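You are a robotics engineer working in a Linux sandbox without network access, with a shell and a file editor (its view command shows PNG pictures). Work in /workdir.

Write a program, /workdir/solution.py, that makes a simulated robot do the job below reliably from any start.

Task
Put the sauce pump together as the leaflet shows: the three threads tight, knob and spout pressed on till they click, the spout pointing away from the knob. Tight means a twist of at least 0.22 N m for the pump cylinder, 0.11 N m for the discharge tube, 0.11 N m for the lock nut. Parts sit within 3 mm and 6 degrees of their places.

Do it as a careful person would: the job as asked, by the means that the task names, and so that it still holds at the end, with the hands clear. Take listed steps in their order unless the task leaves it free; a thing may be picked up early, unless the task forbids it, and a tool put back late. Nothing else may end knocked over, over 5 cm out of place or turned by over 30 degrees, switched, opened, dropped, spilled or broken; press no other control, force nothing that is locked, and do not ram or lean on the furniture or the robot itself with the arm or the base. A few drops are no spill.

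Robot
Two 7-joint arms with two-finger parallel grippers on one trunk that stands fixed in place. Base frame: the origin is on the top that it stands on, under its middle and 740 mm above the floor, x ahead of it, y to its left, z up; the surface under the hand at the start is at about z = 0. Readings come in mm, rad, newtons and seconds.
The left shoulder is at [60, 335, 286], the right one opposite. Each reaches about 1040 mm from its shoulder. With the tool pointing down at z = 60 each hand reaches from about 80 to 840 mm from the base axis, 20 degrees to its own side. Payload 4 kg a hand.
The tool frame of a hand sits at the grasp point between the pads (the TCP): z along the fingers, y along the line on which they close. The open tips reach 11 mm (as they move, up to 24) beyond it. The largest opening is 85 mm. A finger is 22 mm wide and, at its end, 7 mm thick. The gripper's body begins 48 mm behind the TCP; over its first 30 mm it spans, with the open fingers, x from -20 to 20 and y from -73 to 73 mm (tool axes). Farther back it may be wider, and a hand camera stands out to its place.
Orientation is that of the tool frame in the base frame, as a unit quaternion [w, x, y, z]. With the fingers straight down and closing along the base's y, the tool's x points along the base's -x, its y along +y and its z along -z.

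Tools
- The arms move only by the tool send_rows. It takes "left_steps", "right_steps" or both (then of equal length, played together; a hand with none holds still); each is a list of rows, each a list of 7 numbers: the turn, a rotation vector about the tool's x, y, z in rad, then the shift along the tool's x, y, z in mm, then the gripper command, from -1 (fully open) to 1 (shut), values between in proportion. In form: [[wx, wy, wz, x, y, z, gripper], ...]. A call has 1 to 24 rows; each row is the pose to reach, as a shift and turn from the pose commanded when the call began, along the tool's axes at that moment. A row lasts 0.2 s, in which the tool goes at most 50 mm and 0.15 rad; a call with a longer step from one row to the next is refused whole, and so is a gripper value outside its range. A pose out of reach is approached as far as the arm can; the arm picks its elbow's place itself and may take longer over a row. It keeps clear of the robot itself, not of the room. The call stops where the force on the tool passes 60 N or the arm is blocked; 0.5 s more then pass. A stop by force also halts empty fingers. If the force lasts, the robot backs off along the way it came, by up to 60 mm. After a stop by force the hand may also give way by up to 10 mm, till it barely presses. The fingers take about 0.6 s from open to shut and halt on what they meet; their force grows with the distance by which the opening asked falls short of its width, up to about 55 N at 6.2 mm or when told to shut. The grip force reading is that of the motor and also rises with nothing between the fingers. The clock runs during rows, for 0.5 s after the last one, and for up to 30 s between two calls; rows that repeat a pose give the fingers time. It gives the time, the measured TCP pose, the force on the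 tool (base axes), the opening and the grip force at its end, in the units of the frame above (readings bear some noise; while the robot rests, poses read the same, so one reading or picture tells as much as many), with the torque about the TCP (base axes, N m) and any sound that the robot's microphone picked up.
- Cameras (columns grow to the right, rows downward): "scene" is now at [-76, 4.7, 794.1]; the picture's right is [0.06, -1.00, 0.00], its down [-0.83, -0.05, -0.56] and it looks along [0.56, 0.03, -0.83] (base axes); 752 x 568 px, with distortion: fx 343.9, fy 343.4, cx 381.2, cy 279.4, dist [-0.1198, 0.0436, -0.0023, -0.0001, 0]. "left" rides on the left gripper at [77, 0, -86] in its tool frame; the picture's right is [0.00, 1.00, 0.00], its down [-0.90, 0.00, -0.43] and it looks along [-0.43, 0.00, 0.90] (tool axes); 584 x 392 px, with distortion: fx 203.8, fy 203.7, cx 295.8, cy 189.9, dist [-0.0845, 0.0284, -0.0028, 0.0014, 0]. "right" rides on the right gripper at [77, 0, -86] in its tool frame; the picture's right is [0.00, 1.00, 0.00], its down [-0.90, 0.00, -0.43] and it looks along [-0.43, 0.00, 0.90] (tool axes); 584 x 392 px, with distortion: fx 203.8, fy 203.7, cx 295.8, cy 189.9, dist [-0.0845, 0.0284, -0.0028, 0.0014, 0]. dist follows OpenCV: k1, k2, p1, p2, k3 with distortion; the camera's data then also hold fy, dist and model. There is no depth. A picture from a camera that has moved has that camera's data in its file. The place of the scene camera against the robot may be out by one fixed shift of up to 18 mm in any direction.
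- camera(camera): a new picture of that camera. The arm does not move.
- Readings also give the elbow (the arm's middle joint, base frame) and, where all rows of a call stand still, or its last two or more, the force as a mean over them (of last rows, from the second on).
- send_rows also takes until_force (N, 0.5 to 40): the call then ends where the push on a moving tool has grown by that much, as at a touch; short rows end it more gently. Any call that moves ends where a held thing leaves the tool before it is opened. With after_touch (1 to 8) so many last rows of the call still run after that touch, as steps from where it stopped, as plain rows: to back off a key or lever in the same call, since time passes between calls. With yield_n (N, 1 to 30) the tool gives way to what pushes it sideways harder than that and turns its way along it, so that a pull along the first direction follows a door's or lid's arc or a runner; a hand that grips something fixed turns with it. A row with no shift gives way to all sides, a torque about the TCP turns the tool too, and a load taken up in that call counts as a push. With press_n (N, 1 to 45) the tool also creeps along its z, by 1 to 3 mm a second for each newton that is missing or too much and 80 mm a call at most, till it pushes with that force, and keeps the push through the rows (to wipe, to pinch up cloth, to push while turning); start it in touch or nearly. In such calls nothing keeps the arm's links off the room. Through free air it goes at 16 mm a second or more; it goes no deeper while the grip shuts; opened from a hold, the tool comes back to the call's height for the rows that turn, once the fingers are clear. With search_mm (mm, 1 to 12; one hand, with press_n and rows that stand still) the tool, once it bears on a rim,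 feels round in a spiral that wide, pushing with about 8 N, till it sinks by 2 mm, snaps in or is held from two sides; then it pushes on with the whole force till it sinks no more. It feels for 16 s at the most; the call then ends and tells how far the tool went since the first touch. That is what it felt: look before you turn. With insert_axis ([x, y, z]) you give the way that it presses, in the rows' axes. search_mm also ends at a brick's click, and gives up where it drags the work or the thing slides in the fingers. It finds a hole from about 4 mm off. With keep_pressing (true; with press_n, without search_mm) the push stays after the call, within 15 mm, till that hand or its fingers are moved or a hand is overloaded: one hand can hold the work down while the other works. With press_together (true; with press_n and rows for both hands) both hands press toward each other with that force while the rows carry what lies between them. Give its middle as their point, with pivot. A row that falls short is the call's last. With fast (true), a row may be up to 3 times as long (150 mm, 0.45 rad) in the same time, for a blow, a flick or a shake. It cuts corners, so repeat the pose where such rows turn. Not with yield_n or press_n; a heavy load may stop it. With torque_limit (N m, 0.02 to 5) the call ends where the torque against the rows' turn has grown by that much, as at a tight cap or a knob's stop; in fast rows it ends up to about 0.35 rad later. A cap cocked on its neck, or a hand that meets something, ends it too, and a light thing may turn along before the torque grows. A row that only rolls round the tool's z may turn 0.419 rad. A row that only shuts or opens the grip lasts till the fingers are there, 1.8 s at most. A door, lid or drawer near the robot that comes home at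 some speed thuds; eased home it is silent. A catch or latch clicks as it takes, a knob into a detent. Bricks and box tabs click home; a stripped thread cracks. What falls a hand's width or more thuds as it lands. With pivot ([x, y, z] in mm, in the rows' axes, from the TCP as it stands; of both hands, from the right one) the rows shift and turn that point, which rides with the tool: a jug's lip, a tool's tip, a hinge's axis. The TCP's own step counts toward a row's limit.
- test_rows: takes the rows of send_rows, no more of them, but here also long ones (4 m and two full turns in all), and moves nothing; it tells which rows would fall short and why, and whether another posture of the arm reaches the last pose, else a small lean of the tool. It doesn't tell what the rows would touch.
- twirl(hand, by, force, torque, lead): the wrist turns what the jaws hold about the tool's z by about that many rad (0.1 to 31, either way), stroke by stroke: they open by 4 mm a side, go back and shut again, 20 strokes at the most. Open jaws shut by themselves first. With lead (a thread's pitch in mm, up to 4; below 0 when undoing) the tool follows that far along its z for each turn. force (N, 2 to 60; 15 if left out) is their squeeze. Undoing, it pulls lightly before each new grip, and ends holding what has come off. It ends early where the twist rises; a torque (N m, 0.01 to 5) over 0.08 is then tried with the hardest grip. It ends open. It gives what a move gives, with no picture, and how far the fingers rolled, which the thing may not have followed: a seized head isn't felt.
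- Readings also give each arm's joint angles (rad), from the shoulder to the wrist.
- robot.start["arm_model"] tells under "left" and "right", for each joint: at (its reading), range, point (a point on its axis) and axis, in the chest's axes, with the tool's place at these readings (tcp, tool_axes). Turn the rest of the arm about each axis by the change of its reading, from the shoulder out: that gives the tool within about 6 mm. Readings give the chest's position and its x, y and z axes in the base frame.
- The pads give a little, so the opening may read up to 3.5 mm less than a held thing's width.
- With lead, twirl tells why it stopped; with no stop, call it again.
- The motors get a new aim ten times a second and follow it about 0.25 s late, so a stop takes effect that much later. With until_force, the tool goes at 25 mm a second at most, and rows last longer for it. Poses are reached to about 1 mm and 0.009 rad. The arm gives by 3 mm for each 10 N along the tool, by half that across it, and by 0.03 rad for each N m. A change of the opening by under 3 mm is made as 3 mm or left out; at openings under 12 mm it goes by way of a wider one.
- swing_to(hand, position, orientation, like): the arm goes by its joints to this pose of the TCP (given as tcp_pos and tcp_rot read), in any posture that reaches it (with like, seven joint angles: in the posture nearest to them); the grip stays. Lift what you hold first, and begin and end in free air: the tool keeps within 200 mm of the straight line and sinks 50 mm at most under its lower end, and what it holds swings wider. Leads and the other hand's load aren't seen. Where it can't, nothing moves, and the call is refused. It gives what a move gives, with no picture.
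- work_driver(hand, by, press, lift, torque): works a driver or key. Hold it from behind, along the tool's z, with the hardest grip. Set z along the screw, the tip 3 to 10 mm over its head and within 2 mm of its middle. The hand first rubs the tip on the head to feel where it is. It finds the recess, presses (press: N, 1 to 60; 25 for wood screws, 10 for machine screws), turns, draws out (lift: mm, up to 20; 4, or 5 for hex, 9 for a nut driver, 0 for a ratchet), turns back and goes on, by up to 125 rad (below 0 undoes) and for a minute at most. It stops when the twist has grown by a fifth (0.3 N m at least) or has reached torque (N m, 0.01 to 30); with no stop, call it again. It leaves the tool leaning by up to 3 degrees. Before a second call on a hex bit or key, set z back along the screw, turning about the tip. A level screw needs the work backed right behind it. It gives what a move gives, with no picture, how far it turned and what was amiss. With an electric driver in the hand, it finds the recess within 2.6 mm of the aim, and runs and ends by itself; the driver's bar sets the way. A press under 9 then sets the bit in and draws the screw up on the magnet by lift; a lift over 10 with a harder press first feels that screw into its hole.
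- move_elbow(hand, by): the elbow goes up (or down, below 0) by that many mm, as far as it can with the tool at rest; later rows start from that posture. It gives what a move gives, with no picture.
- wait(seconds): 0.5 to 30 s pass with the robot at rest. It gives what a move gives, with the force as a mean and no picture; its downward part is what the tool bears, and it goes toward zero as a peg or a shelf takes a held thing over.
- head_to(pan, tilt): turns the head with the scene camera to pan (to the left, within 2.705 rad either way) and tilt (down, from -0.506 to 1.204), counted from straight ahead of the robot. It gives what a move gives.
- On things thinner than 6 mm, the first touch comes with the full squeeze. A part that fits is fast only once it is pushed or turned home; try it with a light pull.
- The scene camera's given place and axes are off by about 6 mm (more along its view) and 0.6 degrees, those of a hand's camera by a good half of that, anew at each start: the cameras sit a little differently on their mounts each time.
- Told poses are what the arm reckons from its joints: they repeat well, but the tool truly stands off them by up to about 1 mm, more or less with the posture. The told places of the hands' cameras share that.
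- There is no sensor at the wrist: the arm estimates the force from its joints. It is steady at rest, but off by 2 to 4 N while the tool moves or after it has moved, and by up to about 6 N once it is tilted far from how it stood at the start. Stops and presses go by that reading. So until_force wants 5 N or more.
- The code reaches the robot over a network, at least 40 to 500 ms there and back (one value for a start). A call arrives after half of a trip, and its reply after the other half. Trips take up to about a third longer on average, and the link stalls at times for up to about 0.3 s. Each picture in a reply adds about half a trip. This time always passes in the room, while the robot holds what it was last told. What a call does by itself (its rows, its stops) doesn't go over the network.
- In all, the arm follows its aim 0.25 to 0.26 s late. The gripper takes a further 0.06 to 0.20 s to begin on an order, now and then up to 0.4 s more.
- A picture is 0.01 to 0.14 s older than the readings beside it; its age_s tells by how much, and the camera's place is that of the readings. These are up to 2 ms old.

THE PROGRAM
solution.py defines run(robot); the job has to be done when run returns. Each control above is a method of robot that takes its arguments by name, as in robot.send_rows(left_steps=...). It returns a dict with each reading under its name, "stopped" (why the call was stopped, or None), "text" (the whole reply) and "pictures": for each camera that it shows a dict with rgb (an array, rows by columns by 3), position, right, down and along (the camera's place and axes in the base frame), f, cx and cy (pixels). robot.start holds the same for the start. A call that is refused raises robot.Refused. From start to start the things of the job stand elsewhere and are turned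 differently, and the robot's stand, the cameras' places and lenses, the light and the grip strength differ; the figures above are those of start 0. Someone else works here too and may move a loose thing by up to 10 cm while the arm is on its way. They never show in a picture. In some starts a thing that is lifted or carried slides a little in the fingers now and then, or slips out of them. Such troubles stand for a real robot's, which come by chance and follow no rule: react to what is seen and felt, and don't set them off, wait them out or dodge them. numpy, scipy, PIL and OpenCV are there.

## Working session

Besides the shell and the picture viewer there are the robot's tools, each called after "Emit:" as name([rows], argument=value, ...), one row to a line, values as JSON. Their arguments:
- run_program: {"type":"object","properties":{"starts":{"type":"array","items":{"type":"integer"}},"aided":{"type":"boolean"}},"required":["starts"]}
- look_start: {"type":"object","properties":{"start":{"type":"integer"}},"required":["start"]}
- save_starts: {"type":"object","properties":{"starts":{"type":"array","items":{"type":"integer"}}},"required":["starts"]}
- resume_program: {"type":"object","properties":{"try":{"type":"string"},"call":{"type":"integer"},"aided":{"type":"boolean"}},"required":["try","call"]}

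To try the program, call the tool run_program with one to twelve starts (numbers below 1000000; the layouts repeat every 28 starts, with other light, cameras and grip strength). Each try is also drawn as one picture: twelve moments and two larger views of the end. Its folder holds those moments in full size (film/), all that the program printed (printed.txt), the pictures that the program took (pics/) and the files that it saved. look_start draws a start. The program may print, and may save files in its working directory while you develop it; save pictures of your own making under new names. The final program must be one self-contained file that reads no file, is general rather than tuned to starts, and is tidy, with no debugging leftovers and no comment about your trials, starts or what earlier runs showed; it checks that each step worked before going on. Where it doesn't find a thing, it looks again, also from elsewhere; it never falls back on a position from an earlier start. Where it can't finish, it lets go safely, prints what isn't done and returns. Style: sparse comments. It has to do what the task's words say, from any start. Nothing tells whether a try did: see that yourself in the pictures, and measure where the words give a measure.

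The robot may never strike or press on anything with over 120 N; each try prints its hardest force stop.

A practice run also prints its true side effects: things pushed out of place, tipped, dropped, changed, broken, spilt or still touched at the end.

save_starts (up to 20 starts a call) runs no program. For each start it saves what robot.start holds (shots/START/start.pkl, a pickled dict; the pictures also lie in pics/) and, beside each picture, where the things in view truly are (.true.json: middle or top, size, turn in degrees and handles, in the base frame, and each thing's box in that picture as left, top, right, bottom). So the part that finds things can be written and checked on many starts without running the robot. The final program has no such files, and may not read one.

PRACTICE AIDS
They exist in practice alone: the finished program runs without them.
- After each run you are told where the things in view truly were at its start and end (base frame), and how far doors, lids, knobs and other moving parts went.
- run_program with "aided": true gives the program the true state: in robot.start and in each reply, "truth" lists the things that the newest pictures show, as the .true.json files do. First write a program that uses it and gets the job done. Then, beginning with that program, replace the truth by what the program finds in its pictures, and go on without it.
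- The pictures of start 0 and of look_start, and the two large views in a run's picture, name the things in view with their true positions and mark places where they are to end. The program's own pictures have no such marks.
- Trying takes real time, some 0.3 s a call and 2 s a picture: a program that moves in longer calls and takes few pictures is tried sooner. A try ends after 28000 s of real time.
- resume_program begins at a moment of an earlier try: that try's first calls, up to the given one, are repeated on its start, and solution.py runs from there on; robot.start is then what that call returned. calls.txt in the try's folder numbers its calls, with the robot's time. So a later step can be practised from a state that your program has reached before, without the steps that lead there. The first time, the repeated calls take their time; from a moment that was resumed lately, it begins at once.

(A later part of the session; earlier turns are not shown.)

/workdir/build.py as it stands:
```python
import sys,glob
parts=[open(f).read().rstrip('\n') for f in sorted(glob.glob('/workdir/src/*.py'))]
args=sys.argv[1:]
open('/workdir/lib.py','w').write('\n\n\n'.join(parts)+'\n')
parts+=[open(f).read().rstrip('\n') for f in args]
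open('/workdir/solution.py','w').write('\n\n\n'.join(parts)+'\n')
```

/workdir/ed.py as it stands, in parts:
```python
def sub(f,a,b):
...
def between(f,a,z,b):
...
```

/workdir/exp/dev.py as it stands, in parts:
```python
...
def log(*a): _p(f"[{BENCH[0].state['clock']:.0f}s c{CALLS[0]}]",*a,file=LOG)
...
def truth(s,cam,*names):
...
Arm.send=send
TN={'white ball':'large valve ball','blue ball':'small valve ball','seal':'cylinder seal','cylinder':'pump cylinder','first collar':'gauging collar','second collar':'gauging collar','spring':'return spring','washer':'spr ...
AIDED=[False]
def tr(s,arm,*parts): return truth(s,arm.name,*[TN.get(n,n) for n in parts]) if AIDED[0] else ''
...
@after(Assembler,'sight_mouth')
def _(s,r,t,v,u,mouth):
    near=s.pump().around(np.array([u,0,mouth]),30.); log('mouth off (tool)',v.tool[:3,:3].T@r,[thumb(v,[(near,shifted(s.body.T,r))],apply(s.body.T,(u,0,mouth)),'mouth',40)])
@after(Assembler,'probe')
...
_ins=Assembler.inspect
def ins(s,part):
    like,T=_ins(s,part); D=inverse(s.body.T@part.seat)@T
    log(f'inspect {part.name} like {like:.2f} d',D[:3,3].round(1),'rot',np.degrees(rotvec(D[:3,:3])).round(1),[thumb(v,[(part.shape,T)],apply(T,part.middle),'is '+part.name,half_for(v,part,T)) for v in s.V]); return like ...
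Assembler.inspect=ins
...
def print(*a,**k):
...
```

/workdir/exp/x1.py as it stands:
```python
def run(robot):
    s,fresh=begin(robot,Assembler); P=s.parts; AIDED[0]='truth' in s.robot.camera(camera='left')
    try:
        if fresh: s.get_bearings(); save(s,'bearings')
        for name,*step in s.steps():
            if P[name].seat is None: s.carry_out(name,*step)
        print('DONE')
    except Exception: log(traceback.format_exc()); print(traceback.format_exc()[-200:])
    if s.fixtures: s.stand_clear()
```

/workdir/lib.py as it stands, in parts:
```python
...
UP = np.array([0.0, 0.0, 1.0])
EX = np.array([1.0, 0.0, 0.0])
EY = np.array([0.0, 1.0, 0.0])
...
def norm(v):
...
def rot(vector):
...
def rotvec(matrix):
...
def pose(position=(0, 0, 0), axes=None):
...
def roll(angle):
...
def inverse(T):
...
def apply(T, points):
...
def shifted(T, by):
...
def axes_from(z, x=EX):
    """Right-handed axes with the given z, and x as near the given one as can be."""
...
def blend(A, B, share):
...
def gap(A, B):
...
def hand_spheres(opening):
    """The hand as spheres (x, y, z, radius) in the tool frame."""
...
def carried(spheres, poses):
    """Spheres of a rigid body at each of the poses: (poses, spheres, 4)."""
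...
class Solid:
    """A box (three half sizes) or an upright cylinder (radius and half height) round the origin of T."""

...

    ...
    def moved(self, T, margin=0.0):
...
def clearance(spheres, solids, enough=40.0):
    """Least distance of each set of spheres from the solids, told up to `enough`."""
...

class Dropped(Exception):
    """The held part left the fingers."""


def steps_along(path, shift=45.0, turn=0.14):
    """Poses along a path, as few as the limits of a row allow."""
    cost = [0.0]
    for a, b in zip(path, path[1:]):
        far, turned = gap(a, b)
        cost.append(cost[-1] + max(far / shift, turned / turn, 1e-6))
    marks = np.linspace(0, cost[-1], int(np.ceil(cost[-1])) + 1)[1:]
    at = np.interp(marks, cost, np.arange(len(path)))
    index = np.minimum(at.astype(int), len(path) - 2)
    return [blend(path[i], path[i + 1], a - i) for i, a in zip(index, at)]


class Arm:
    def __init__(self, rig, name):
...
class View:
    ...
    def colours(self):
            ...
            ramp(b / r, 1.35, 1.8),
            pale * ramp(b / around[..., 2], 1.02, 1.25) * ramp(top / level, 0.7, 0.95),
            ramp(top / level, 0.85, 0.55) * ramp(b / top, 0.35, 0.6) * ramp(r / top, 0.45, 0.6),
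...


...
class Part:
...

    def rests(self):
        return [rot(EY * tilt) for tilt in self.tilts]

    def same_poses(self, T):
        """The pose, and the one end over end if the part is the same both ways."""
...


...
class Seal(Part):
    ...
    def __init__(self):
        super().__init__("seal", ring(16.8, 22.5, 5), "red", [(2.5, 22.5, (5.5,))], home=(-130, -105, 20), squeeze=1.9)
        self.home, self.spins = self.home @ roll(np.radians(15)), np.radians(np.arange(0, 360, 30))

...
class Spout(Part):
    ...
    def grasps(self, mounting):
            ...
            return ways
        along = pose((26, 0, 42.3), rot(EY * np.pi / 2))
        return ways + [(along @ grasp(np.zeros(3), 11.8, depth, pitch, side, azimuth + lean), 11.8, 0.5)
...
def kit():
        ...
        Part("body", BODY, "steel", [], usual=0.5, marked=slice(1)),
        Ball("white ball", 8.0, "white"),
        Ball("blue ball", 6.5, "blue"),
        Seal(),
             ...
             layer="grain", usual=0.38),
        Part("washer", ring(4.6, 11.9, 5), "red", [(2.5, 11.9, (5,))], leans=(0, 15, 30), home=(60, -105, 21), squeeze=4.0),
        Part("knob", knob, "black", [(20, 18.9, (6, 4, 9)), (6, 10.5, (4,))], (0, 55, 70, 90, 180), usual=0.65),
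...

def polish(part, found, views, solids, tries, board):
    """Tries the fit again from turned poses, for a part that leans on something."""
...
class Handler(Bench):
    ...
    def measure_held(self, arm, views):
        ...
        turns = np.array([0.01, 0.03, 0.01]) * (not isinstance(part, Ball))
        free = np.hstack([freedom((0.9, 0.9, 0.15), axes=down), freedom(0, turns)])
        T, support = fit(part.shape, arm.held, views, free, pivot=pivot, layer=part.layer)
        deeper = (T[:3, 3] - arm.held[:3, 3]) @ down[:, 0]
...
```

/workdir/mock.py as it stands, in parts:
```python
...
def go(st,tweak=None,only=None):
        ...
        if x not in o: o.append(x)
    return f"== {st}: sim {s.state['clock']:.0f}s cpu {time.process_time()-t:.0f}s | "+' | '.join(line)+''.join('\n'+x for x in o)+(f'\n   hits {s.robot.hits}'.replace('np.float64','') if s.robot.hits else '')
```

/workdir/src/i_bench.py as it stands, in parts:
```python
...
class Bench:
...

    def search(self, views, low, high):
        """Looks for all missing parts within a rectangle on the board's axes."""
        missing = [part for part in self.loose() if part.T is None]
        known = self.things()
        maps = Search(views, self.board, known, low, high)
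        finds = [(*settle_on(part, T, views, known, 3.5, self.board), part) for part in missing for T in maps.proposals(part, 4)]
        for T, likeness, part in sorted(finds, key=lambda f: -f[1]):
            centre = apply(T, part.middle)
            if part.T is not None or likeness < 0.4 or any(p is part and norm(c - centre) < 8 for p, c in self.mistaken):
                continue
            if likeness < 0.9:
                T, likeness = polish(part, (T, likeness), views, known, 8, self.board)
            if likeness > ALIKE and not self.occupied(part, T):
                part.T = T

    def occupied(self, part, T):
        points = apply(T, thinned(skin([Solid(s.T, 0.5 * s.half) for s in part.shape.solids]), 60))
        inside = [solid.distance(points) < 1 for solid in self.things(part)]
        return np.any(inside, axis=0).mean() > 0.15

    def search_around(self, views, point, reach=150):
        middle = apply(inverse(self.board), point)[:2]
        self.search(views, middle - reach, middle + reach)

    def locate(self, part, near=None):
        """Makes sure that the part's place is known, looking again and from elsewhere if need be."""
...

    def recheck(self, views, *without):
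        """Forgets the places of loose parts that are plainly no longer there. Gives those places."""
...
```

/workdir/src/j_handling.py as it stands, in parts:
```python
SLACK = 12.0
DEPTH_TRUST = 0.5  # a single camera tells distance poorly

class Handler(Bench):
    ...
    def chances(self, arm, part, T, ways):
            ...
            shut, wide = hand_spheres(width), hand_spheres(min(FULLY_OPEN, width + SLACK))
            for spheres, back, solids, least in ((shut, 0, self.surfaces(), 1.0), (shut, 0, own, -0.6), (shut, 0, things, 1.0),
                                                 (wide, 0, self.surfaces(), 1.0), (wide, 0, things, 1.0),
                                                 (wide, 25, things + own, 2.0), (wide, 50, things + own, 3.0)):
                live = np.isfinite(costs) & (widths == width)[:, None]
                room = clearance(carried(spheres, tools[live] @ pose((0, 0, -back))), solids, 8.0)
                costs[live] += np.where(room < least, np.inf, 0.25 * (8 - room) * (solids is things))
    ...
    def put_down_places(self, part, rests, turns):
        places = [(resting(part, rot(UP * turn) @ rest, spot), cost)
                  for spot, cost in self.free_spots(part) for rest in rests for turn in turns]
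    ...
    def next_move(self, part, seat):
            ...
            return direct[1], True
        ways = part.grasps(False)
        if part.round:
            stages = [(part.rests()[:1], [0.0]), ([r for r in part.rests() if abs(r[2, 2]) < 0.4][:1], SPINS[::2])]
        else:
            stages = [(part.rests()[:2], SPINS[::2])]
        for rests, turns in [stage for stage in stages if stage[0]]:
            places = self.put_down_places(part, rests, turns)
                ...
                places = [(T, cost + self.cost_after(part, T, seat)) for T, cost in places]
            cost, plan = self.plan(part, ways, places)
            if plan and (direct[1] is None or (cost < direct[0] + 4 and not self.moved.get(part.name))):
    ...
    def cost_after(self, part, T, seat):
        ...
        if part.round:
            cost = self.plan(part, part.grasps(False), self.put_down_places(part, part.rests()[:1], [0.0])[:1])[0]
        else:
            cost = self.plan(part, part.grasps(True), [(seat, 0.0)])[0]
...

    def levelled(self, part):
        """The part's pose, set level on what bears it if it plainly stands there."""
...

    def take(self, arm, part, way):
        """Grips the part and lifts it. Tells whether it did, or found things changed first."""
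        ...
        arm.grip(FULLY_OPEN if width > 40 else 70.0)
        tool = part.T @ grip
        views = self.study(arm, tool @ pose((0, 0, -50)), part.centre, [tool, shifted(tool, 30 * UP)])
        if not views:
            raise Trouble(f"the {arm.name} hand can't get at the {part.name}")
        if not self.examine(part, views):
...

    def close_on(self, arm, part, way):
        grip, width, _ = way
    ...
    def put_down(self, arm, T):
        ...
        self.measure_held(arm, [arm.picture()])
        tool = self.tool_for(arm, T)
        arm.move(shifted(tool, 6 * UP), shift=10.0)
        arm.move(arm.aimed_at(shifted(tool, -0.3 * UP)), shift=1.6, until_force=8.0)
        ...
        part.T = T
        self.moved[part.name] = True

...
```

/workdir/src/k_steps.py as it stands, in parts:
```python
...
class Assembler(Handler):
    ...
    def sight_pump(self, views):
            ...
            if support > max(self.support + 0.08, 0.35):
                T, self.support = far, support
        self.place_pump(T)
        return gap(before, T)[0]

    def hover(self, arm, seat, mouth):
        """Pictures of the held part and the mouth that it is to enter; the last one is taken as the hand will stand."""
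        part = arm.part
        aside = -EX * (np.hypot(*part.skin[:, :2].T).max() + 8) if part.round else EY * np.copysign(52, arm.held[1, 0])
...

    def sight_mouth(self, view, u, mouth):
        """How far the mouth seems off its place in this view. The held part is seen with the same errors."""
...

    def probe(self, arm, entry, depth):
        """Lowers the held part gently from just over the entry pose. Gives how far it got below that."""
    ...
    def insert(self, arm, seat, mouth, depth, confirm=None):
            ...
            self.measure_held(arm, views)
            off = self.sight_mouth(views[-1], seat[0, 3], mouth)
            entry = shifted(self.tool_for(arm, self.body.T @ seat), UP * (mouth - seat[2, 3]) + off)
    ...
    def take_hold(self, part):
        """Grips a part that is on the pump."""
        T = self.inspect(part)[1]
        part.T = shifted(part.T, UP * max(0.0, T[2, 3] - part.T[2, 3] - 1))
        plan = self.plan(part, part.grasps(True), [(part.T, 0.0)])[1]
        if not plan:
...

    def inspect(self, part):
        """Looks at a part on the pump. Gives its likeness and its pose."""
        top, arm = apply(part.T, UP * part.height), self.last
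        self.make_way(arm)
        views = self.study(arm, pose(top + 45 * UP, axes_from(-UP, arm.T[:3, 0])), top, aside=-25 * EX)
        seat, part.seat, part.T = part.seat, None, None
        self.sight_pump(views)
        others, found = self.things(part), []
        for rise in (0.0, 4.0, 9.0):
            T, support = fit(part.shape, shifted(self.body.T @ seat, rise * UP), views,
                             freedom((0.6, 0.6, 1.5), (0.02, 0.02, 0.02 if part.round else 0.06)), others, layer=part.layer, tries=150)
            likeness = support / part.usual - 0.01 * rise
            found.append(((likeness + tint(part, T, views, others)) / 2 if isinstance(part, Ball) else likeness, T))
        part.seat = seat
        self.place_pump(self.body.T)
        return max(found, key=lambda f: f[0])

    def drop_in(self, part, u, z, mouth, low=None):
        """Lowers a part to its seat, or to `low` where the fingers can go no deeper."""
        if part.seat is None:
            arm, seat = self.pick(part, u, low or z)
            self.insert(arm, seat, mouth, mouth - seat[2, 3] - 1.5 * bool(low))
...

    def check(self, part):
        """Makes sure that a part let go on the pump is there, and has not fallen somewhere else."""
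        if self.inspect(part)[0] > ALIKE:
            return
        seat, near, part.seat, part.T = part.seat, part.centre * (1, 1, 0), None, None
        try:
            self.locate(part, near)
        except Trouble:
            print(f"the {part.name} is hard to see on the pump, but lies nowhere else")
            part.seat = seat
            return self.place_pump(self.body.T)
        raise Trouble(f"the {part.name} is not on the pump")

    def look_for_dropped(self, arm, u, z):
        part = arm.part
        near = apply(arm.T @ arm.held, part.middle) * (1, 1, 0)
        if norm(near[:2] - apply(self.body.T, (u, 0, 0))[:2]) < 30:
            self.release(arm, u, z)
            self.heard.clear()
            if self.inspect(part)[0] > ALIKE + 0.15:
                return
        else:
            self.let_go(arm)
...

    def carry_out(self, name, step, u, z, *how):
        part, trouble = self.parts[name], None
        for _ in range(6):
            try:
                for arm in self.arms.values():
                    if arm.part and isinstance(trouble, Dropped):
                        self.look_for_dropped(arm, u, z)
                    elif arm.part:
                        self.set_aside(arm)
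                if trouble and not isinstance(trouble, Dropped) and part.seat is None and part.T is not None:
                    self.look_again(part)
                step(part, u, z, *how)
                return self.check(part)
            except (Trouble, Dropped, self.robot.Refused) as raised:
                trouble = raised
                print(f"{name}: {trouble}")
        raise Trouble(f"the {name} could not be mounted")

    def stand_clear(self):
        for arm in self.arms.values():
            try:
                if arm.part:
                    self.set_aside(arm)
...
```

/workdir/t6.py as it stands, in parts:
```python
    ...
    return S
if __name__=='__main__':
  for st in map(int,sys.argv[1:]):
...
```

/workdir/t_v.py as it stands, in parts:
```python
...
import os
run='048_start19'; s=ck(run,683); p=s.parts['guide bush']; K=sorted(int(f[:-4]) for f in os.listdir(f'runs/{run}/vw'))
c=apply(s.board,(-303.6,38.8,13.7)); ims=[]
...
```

View /workdir/v/a.png

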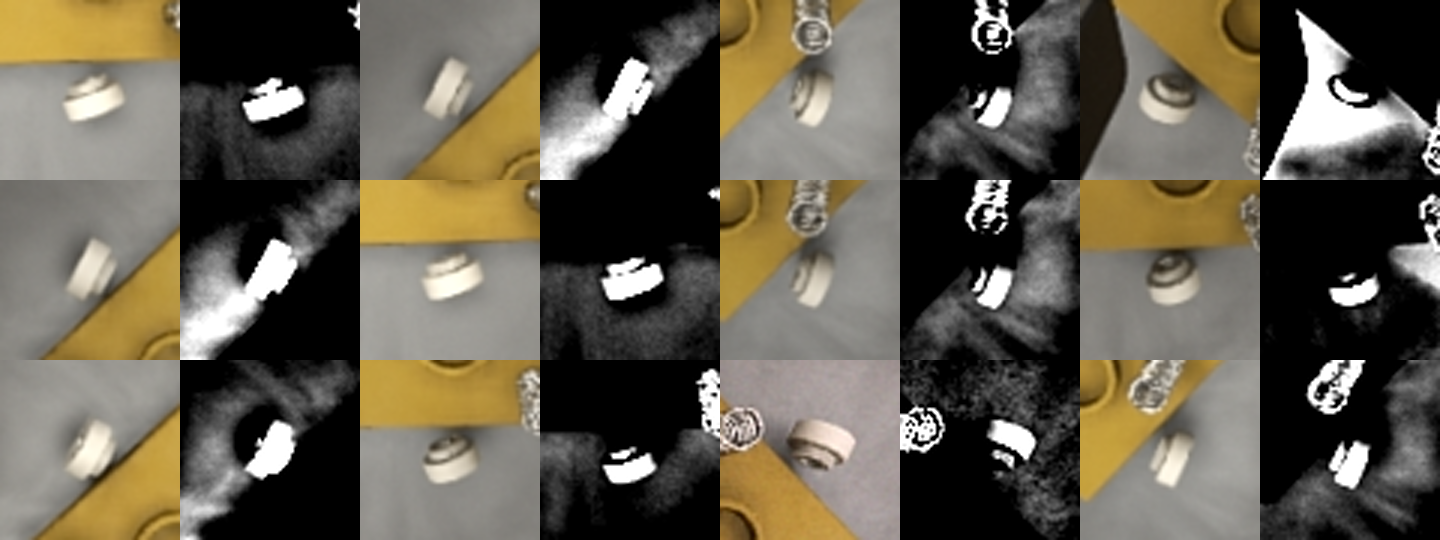

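```bash
cd /workdir && export OMP_NUM_THREADS=1 OPENBLAS_NUM_THREADS=1 && cp -r src src_bak_048 && cat > t_s.py <<'E'
"""survey search on saved surveys against the truth"""
from off import *
import os,re,tr,time
from multiprocessing import Pool
TN={'white ball':'large valve ball','blue ball':'small valve ball','cylinder':'pump cylinder','spring':'return spring','knob':'pump knob','spout':'pump spout'}
def sets():
    out={}
    for l in sorted(glob.glob('runs/*/log.txt')):
        m=re.search(r'c(\d+)\] search[^\n]*\n.*c(\d+)\] bearings',open(l).read()); run=l.split('/')[1]
        if m and os.path.isdir(f'runs/{run}/vw') and os.path.exists(f'runs/{run}/ck_{m[2]}.pkl'): out[int(run.split('start')[1])]=(run,int(m[1]),int(m[2]))
    return out
def one(item):
    st,(run,c0,c)=item; s=ck(run,c); V=[vw(s,run,k) for k in sorted(int(f[:-4]) for f in os.listdir(f'runs/{run}/vw')) if k<=c0]; t=time.process_time()
    for p in s.loose():
        if p.home is None: p.T=None
    s.search(V,(-540,-290),(480,250)); o=[]; low=[]
    TR={t['name']:t for t in tr.truth(st if st in tr.IDS else 34 if st%28==6 else st%28)}
    for p in s.loose():
        if p.home is not None: continue
        t_=TR.get(TN.get(p.name,p.name))
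        if p.T is None: o.append('MISSING '+p.name); continue
        like=settle_on(p,p.T,V,s.things(p),1.,s.board)[1]; low.append((round(like,2),p.name))
        if t_:
            d=norm(p.centre-t_['centre']); tl=np.degrees(np.arccos(np.clip(p.T[2,2],-1,1))); e=min(abs(tl-t_['tilt']),abs(180-tl-t_['tilt']) if len(p.shape.solids)==1 else 999)
            if d>6 or (e>10 and not isinstance(p,Ball)): o.append(f'{p.name} d{d:.0f} t{tl:.0f}/{t_["tilt"]} l{like:.2f}')
    return f'{st} {time.process_time()-t:.0f}s {sorted(low)[:2]} '+'; '.join(o)
if __name__=='__main__':
    S=sets(); want=[int(a) for a in sys.argv[1:]]
    for r in Pool(2).imap(one,[x for x in sorted(S.items()) if not want or x[0] in want]): print(r.replace('np.float64',''),flush=True)
E
time python3 t_s.py; cat ed.py
```

```text
0 13s [(0.8, 'discharge tube'), (0.88, 'cylinder')] 
1 11s [(0.7, 'blue ball'), (0.89, 'lock nut')] 
2 12s [(0.7, 'blue ball'), (0.77, 'cylinder')] 
3 13s [(0.79, 'blue ball'), (0.8, 'cylinder')] 
4 11s [(0.87, 'guide bush'), (0.88, 'blue ball')] 
5 11s [(0.91, 'blue ball'), (0.91, 'lock nut')] 
7 13s [(0.67, 'discharge tube'), (0.69, 'spring')] 
8 11s [(0.76, 'blue ball'), (0.86, 'cylinder')] 
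9 12s [(0.66, 'spring'), (0.76, 'discharge tube')] 
10 12s [(0.73, 'cylinder'), (0.74, 'blue ball')] 
11 13s [(0.72, 'discharge tube'), (0.76, 'cylinder')] 
12 11s [(0.73, 'cylinder'), (0.88, 'guide bush')] 
13 11s [(0.86, 'cylinder'), (0.93, 'blue ball')] 
14 12s [(0.78, 'cylinder'), (0.83, 'knob')] spout d7 t101/97 l0.88
15 11s [(0.93, 'knob'), (0.94, 'cylinder')] 
16 12s [(0.65, 'guide bush'), (0.82, 'cylinder')] 
17 11s [(0.92, 'knob'), (0.93, 'cylinder')] 
18 13s [(0.79, 'knob'), (0.86, 'discharge tube')] 
19 13s [(0.71, 'cylinder'), (0.86, 'spring')] MISSING guide bush
20 14s [(0.65, 'blue ball'), (0.7, 'spring')] MISSING lock nut
21 13s [(0.59, 'blue ball'), (0.71, 'spring')] 
22 12s [(0.77, 'blue ball'), (0.86, 'cylinder')] 
23 13s [(0.8, 'spring'), (0.88, 'discharge tube')] 
34 12s [(0.84, 'blue ball'), (0.96, 'discharge tube')] 
def sub(f,a,b):
    f=f if '/' in f else [x for x in __import__('glob').glob('/workdir/src/'+f+'_*.py')][0]
    s=open(f).read(); assert s.count(a)==1,(f,a,s.count(a)); open(f,'w').write(s.replace(a,b))
def between(f,a,z,b):
    f=f if '/' in f else [x for x in __import__('glob').glob('/workdir/src/'+f+'_*.py')][0]
    s=open(f).read(); i=s.index(a); j=s.index(z,i+1) if z else len(s); open(f,'w').write(s[:i]+b+s[j:])
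real	2m29.190s
user	4m50.368s
sys	0m1.102s
```

```bash
cd /workdir && export OMP_NUM_THREADS=1 OPENBLAS_NUM_THREADS=1 && python3 - <<'E'
from ed import *
between('d','def steps_along','class Arm','''def steps_along(path, shift=45.0, turn=0.14):
    """Poses along a path, as few as the limits of a row allow. After a long leg the corner is repeated, lest it be cut."""
    steps, count = [], 0
    for a, b in zip(path, path[1:]):
        far, turned = gap(a, b)
        steps += [a] * (count > 1)
        count = int(np.ceil(max(far / shift, turned / turn, 1e-6)))
        steps += [blend(a, b, (k + 1) / count) for k in range(count)]
    return steps


''')
sub('f','pale * ramp(b / around[..., 2], 1.02, 1.25)','pale * ramp(np.maximum(b / around[..., 2], g / around[..., 1] - 0.03), 1.02, 1.25)')
# grasps
sub('g','[(2.5, 22.5, (5.5,))]','[(2.5, 22.5, (5.5, 1.3))]')
sub('g','[(2.5, 11.9, (5,))]','[(2.5, 11.9, (5, 1.3))]')
between('g','        along = pose((26, 0, 42.3)','    def rests','''        return ways + [(pose((x, 0, 42.3), rot(EY * np.pi / 2)) @ grasp(np.zeros(3), 11.8, depth, pitch, side, azimuth + lean),
                        11.8, 0.5 + 0.03 * abs(x - 26) + 0.2 * (6 - depth) + abs(lean))
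                       for x in (26, 18, 36) for depth in (6, 3, 1) for pitch in np.radians((65, 78, 90, 102, 115))
                       for side in (1, -1) for azimuth in (np.pi / 2, -np.pi / 2) for lean in (0, 0.25, -0.25)]

''')
# chances: the lift
between('j','            for spheres, back, solids, least in','        live = np.isfinite(costs)\n','''            for spheres, back, up, solids, least in (
                    (shut, 0, 0, self.surfaces(), 1.0), (shut, 0, 0, own, -0.6), (shut, 0, 0, things, 1.0),
                    (wide, 0, 0, self.surfaces(), 1.0), (wide, 0, 0, things, 1.0), (wide, 25, 0, things + own, 2.0),
                    (wide, 50, 0, things + own, 3.0), (shut, 0, 15, things, 1.5), (shut, 0, LIFT, things, 3.0)):
                live = np.isfinite(costs) & (widths == width)[:, None]
                room = clearance(carried(spheres, pose(up * UP) @ tools[live] @ pose((0, 0, -back))), solids, 8.0)
                costs[live] += np.where(room < least, np.inf, 0.2 * (8 - room) * (solids is things))
''')
sub('j','SLACK = 12.0\n','SLACK, LIFT, DROP = 12.0, 30.0, 4.0\n')
s=open('src/j_handling.py').read().replace('30 * UP','LIFT * UP'); open('src/j_handling.py','w').write(s)
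sub('j','resting(part, rot(UP * turn) @ rest, spot), cost)','resting(part, rot(UP * turn) @ rest, spot + DROP * UP), cost)')
between('j','        ways = part.grasps(False)\n        if part.round:','            cost, plan = self.plan(part, ways, places)','''        ways = part.grasps(False)
        for rests, turns in part.layings():
            places = self.put_down_places(part, rests, turns)
            if not part.round or abs(rests[0][2, 2]) < 0.4:
                places = [(T, cost + self.cost_after(part, self.fallen(part, T), seat)) for T, cost in places]
''')
between('j','            cost = self.plan(part, part.grasps(False), self.put_down_places(part, part.rests()[:1]','        else:','''            cost = self.plan(part, part.grasps(False), self.put_down_places(part, part.rests()[:1], [0.0])[:1])[0]
''')
between('j','    def levelled','    def take','''    def fallen(self, part, T):
        """How the part comes to rest when it is let go at T, just over the board."""
        axes = axes_from(UP, T[:3, 0]) if part.round and T[2, 2] > 0.7 else T[:3, :3]
        return resting(part, axes, np.r_[apply(T, part.middle)[:2], self.board[2, 3] + BOARD_TOP])

    def levelled(self, part):
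        """The part's pose, set level on what bears it if it plainly stands there."""
        if part.T[2, 2] < 0.95:
            return part.T
        T = pose(axes=axes_from(UP, part.T[:3, 0]))
        T = shifted(T, part.centre - apply(T, part.middle))
        at_home = part.home is not None and norm(T[:3, 3] - (self.board @ part.home)[:3, 3]) < 4
        space = T[2, 3] - (self.board @ part.home)[2, 3] if at_home else hover(part, T, self.board)
        foot = apply(inverse(self.board) @ T, part.skin[part.skin[:, 2] < 1])
        borne = (np.abs(foot[:, :2] - BOARD_MIDDLE) < BOARD_HALF).all(axis=1).mean()
        plain = part.T[2, 2] > 0.995 or (part.size < 25 and borne in (0, 1))
        return shifted(T, -space * UP) if plain and abs(space) < 2.5 else part.T

    def examine(self, part, views):
        """Measures a loose part in close views. Tells whether all is still much as it was thought to be."""
        before, others = part.T, self.things(part)
        found = settle_on(part, before, views, others, 3.0, self.board)
        if (part.size < 25 and part.home is None) or found[1] < 0.7:
            found = try_rests(part, found, views, others, self.board)
        if found[1] < 0.8:
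            found = polish(part, found, views, others, 12, self.board)
        gone, centre = self.recheck(views, part), part.centre
        part.T = settle_on(part, found[0], views, others, 1.0, self.board)[0] if found[1] > ALIKE - 0.13 else None
        if part.T is None:
            self.mistaken.append((part, centre))
            gone.append(centre)
        for point in gone[-1:]:
            self.search_around(views, point)
        self.locate(part, centre)
        part.T = self.levelled(part)
        if part.round:
            part.T = part.T @ pose(axes=axes_from(UP, part.T[:3, :3].T @ before[:3, 0]))
        far, turned = gap(before @ pose(part.middle), part.T @ pose(part.middle))
        return not gone and far < 5 and turned < 0.15

''')
sub('j','''        tool = part.T @ grip
        sunk = 1.2 - clearance(carried(hand_spheres(width), tool[None]), self.surfaces())[0]
        tool = shifted(tool, UP * max(0.0, sunk))
''','''        tool = self.off_ground(part.T @ grip, width)
''')
sub('j','    def close_on(','''    def off_ground(self, tool, width):
        """The tool's pose, raised if the fingers would touch the board or the table."""
        return shifted(tool, UP * max(0.0, 1.2 - clearance(carried(hand_spheres(width), tool[None]), self.surfaces())[0]))

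    def close_on(''')
between('j','        tool = self.tool_for(arm, T)\n        arm.move(shifted(tool, 6 * UP)','        self.moved[part.name] = True','''        tool = self.off_ground(self.tool_for(arm, shifted(T, -(DROP + 0.3) * UP)), arm.gripped)
        arm.move(shifted(tool, 6 * UP), shift=10.0)
        arm.move(arm.aimed_at(tool), shift=1.6, until_force=8.0)
        self.let_go(arm)
        part.T = self.fallen(part, T)
''')
sub('g','''    def same_poses''','''    def layings(self):
        """Ways to put it down, the best first: rests and headings. A squat part rights itself from a lean."""
        if not self.round:
            return [(self.rests()[:2], SPINS[::2])]
        lean = 0.6 * np.arctan2(self.skin[self.skin[:, 2] < 1, 0].max(), self.middle[2])
        lying = [rest for rest in self.rests() if abs(rest[2, 2]) < 0.4]
        return ([(self.rests()[:1], [0.0])] + [([rot(EY * min(lean, 0.7))], SPINS[::2])] * int(lean > 0.45)
                + [([rest], SPINS[::2]) for rest in lying[:1]])

    def same_poses''')
sub('h','def polish(','''def try_rests(part, found, views, solids, board):
    """Tries the fit again with a round part resting in each of its ways."""
    T = found[0]
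    turns = np.arctan2(T[1, 2], T[0, 2]) + SPINS[::4]
    place = np.r_[apply(T, part.middle)[:2], apply(T, part.skin)[:, 2].min() - hover(part, T, board)]
    for rest in part.rests() if part.round and not isinstance(part, Ball) else ():
        for turn in turns if abs(rest[2, 2]) < 0.99 else turns[:1]:
            rival = settle_on(part, resting(part, rot(UP * turn) @ rest, place), views, solids, 3.0, board)
            found = rival if rival[1] > found[1] + 0.06 else found
    return found


def polish(''')
between('i','    def search(self','    def occupied','''    def search(self, views, low, high):
        """Looks for all missing parts within a rectangle on the board's axes. Gives the finds that stayed doubtful."""
        missing = [part for part in self.loose() if part.T is None]
        known, doubts = self.things(), []
        maps = Search(views, self.board, known, low, high)
        finds = [(*settle_on(part, T, views, known, 3.5, self.board), part) for part in missing for T in maps.proposals(part, 4)]
        finds.sort(key=lambda f: -f[1])
        for plausible in (0.4, 0.22):
            while finds and finds[0][1] > plausible:
                *found, part = finds.pop(0)
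                centre = apply(found[0], part.middle)
                if part.T is not None or any(p is part and norm(c - centre) < 8 for p, c in self.mistaken):
                    continue
                if found[1] < 0.6 and part.size < 25 and not self.occupied(part, found[0]):
                    found = try_rests(part, found, views, known, self.board)
                T, likeness = polish(part, found, views, known, 8, self.board) if found[1] < 0.9 else found
                if not self.occupied(part, T):
                    if likeness > ALIKE:
                        part.T = T
                    elif not any(p is part and norm(c - centre) < 40 for p, c in doubts):
                        doubts.append((part, centre))
        return doubts

''')
sub('i','''        for plausible in (0.4, 0.22):
            while finds and finds[0][1] > plausible:
                *found, part = finds.pop(0)
''','''        for *found, part in finds:
''')
s=open('src/i_bench.py').read(); i=s.index("        for *found, part in finds:\n")+len("        for *found, part in finds:\n"); j=s.index("        return doubts")
s=s[:i]+''.join(l[4:]+'\n' for l in s[i:j].splitlines())+s[j:]; open('src/i_bench.py','w').write(s)
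sub('i','''        finds.sort(key=lambda f: -f[1])
        for *found, part in finds:''','''        for *found, part in sorted(finds, key=lambda f: -f[1]):''')
sub('i','if part.T is not None or any(p is part and norm(c - centre) < 8','if part.T is not None or found[1] < 0.24 or any(p is part and norm(c - centre) < 8')
between('i','    def locate','    def recheck','''    def look_around(self, point, height):
        arm = min(self.arms.values(), key=lambda a: norm(a.kin.points[1] - point))
        self.make_way(arm)
        arm.grip(FULLY_OPEN)
        u, v, _ = apply(inverse(self.board), point)
        views = [view for du, dv in ((-70, 0), (70, 0), (0, -70))
                 for view in self.view_from_above(arm, (u + du, min(v, 90) + dv, height), SURVEY[arm.name][1][3], self.solids())]
        self.search_around(views, point, 0.8 * height)

    def locate(self, part, near=None):
        """Makes sure that the part's place is known, looking again, closer and from elsewhere if need be."""
        if part.T is None and near is not None:
            self.look_around(near, 310)
        for aside in (0.0, -50.0):
            if part.T is None:
                views = self.survey(self.solids(), aside)
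                self.recheck(views)
                doubts = self.search(views, (-620, -330), (560, 330))
                self.mistaken = []
                for centre in [c for p, c in doubts if p is part][:2]:
                    if part.T is None:
                        self.look_around(centre, 210 + 0.6 * max(p.height for p in self.loose() if p.T is None))
        if part.T is None:
            raise Missing(f"the {part.name} is not to be found")

''')
sub('d','class Dropped(','''class Missing(Trouble):
    """A part could not be found."""


class Dropped(''')
E
python3 build.py exp/dev.py exp/x1.py && time python3 t_s.py
```

```text
0 13s [(0.8, 'discharge tube'), (0.88, 'cylinder')] 
1 12s [(0.7, 'blue ball'), (0.89, 'lock nut')] 
2 13s [(0.7, 'blue ball'), (0.77, 'cylinder')] 
3 13s [(0.79, 'blue ball'), (0.8, 'cylinder')] 
4 11s [(0.87, 'guide bush'), (0.88, 'blue ball')] 
5 11s [(0.91, 'blue ball'), (0.91, 'lock nut')] 
7 14s [(0.67, 'discharge tube'), (0.69, 'spring')] 
8 11s [(0.76, 'blue ball'), (0.86, 'cylinder')] 
9 12s [(0.66, 'spring'), (0.76, 'discharge tube')] 
10 13s [(0.73, 'cylinder'), (0.74, 'blue ball')] 
11 14s [(0.72, 'discharge tube'), (0.76, 'cylinder')] 
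12 12s [(0.73, 'cylinder'), (0.88, 'guide bush')] 
13 12s [(0.86, 'cylinder'), (0.93, 'blue ball')] 
14 13s [(0.78, 'cylinder'), (0.83, 'knob')] spout d7 t101/97 l0.88
15 11s [(0.93, 'knob'), (0.94, 'cylinder')] 
16 13s [(0.67, 'guide bush'), (0.82, 'cylinder')] 
17 12s [(0.92, 'knob'), (0.93, 'cylinder')] 
18 13s [(0.79, 'knob'), (0.86, 'discharge tube')] 
19 19s [(0.71, 'cylinder'), (0.86, 'spring')] MISSING guide bush
20 14s [(0.65, 'blue ball'), (0.7, 'spring')] 
21 13s [(0.59, 'blue ball'), (0.71, 'spring')] 
22 12s [(0.77, 'blue ball'), (0.86, 'cylinder')] 
23 13s [(0.8, 'spring'), (0.88, 'discharge tube')] 
34 12s [(0.84, 'blue ball'), (0.96, 'discharge tube')] 
real	2m36.419s
user	5m8.454s
sys	0m1.052s
```

```bash
cd /workdir && export OMP_NUM_THREADS=1 OPENBLAS_NUM_THREADS=1 && cat > t_v.py <<'E'
from off import *
import os,time
run='048_start19'; s=ck(run,683); p=s.parts['guide bush']; K=sorted(int(f[:-4]) for f in os.listdir(f'runs/{run}/vw'))
c=apply(s.board,(-303.6,38.8,13.7)); ims=[]
for lo,hi in ((0,34),(683,710),(710,734),(734,760),(760,784)):
    V=[vw(s,run,k) for k in K if lo<k<=hi]; p.T=None; t=time.time()
    d=s.search(V,(-620,-330),(560,330)); print(lo,'%.0fs'%(time.time()-t),[apply(inverse(s.board),x).round() for _,x in d], None if p.T is None else (norm(p.centre-c),p.T[2,2],settle_on(p,p.T,V,s.things(p),1.,s.board)[1],tint(p,p.T,V,s.things(p))))
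E
python3 t_v.py
```

```text
0 6s [] (269.356492399726, np.float64(0.9683821119480086), 0.6741786298743797, 0.963855421686747)
683 7s [] (1.1362832124253626, np.float64(-0.002525738666227407), 0.6307224489079802, 0.4596981238538581)
710 10s [array([-305.,   39.,   16.]), array([ 245., -232.,   15.])] None
734 7s [] (1.0833118763655827, np.float64(0.016084425688019374), 0.6532583047962486, 0.4847448199137811)
760 10s [array([-309.,   38.,   16.]), array([ 247., -232.,   16.])] None
```

```bash
cd /workdir && export OMP_NUM_THREADS=1 OPENBLAS_NUM_THREADS=1 && python3 - <<'E'
from ed import *
sub('k','''                T, self.support = far, support
        self.place_pump(T)
''','''                T, self.support = far, support
        plate = self.parts["bridge plate"]
        if plate.seat is not None:  # it has some play, so it only hides the rest
            shape = sum((p.shape.moved(p.seat) for p in self.mounted() if p is not plate), Shape(solids=plate.solids(plate.seat)))
            T, _ = fit(shape, T, views, freedom((1.5, 1.5, 0), (0, 0, 0.02)), clutter)
        self.place_pump(T)
''')
between('k','    def sight_mouth','    def probe','''    def sight_mouth(self, views, u, mouth):
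        """How far the mouth seems off its place; the rod can lean."""
        near = self.pump().around(np.array([u, 0, mouth]), 30.0)
        T, support = fit(near, self.body.T, views, freedom((1.2, 1.2, 0)), self.clutter())
        return (T[:3, 3] - self.body.T[:3, 3]) * (support > 0.3)

''')
sub('k','self.sight_mouth(views[-1], seat','self.sight_mouth(views, seat')
sub('./exp/dev.py',"def _(s,r,t,v,u,mouth):\n    near","def _(s,r,t,V,u,mouth):\n    v=V[-1]; near")
between('k','    def inspect','    def drop_in','''    def inspect(self, part):
        """Looks at a part on the pump. Tells whether it is there, and gives its pose as seen from its seat."""
        top, arm = apply(part.T, UP * part.height), self.last
        self.make_way(arm)
        views = self.study(arm, pose(top + 45 * UP, axes_from(-UP, arm.T[:3, 0])), top, aside=-25 * EX)
        seat, part.seat, part.T = part.seat, None, None
        self.sight_pump(views)
        others, found = self.things(part), []
        for rise in (0.0, 4.0, 9.0, -10.0)[:3 + (part.name == "second collar")]:
            T, support = fit(part.shape, shifted(self.body.T @ seat, rise * UP), views,
                             freedom((0.6, 0.6, 1.5), (0.02, 0.02, 0.02 if part.round else 0.06)), others, layer=part.layer, tries=150)
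            found.append((support / part.usual - 0.01 * max(rise, 0), T))
        likeness, T = max(found, key=lambda f: f[0])
        likeness = max((likeness + tint(part, T, views, others)) / 2, 0.0 if isinstance(part, Ball) else likeness)
        part.seat = seat
        self.place_pump(self.body.T)
        off = inverse(part.T) @ T
        self.likeness = likeness
        return likeness > ALIKE and off[2, 3] > -6, off

''')
sub('k','''        T = self.inspect(part)[1]
        part.T = shifted(part.T, UP * max(0.0, T[2, 3] - part.T[2, 3] - 1))
''','''        off = self.inspect(part)[1]
        part.T = shifted(part.T, UP * max(0.0, off[2, 3] - 1)) @ roll(0.0 if part.round else rotvec(off[:3, :3])[2])
''')
sub('./exp/dev.py','''    like,T=_ins(s,part); D=inverse(s.body.T@part.seat)@T
''','''    ok,D=_ins(s,part); T=part.T@D; like=s.likeness
''')
sub('./exp/dev.py','for v in s.V]); return like,T','for v in s.V],ok); return ok,D')
sub('j','''        free = np.hstack([freedom((0.9, 0.9, 0.15), axes=down), freedom(0, turns)])
''','''        spin = freedom(0, (0, 0, 0.04 * isinstance(part, Spout)), arm.held[:3, :3])
        free = np.hstack([freedom((0.9, 0.9, 0.15), axes=down), freedom(0, turns), spin])
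''')
between('k','    def check(self','    def carry_out','''    def check(self, part):
        """Makes sure that a part let go on the pump is there and has not fallen elsewhere. Gives its pose from its seat."""
        there, off = self.inspect(part)
        if not there:
            near, part.seat, part.T = part.centre * (1, 1, 0), None, None
            self.locate(part, near)
            raise Trouble(f"the {part.name} is not on the pump")
        return off

    def look_for_dropped(self, arm, u, z):
        part = arm.part
        near = apply(arm.T @ arm.held, part.middle) * (1, 1, 0)
        if norm(near[:2] - apply(self.body.T, (u, 0, 0))[:2]) < 30:
            self.release(arm, u, z)
            self.heard.clear()
            self.check(part)
        else:
            self.let_go(arm)
            part.T = None
            self.locate(part, near)

''')
between('k','    def carry_out','    def stand_clear','''    def carry_out(self, name, step, u, z, *how):
        part, trouble = self.parts[name], None
        for _ in range(8):
            try:
                for arm in self.arms.values():
                    if arm.part and isinstance(trouble, Dropped):
                        self.look_for_dropped(arm, u, z)
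                    elif arm.part:
                        self.set_aside(arm)
                if isinstance(trouble, Missing) and part.name in self.released:
                    print(f"the {name} is hard to see on the pump, but lies nowhere else")
                    part.seat = pose((u, 0, z))
                    return self.place_pump(self.body.T)
                if trouble and not isinstance(trouble, Dropped) and part.seat is None and part.T is not None:
                    self.look_again(part)
                return step(part, u, z, *how)
            except (Trouble, Dropped, self.robot.Refused) as raised:
                trouble = raised
                print(f"{name}: {trouble}")
        raise Trouble(f"the {name} could not be mounted")

''')
E
sed -n '/def drop_in/,/def steps/p' src/k_steps.py | head -5
```

```text
    def drop_in(self, part, u, z, mouth, low=None):
        """Lowers a part to its seat, or to `low` where the fingers can go no deeper."""
        if part.seat is None:
            arm, seat = self.pick(part, u, low or z)
            self.insert(arm, seat, mouth, mouth - seat[2, 3] - 1.5 * bool(low))
```

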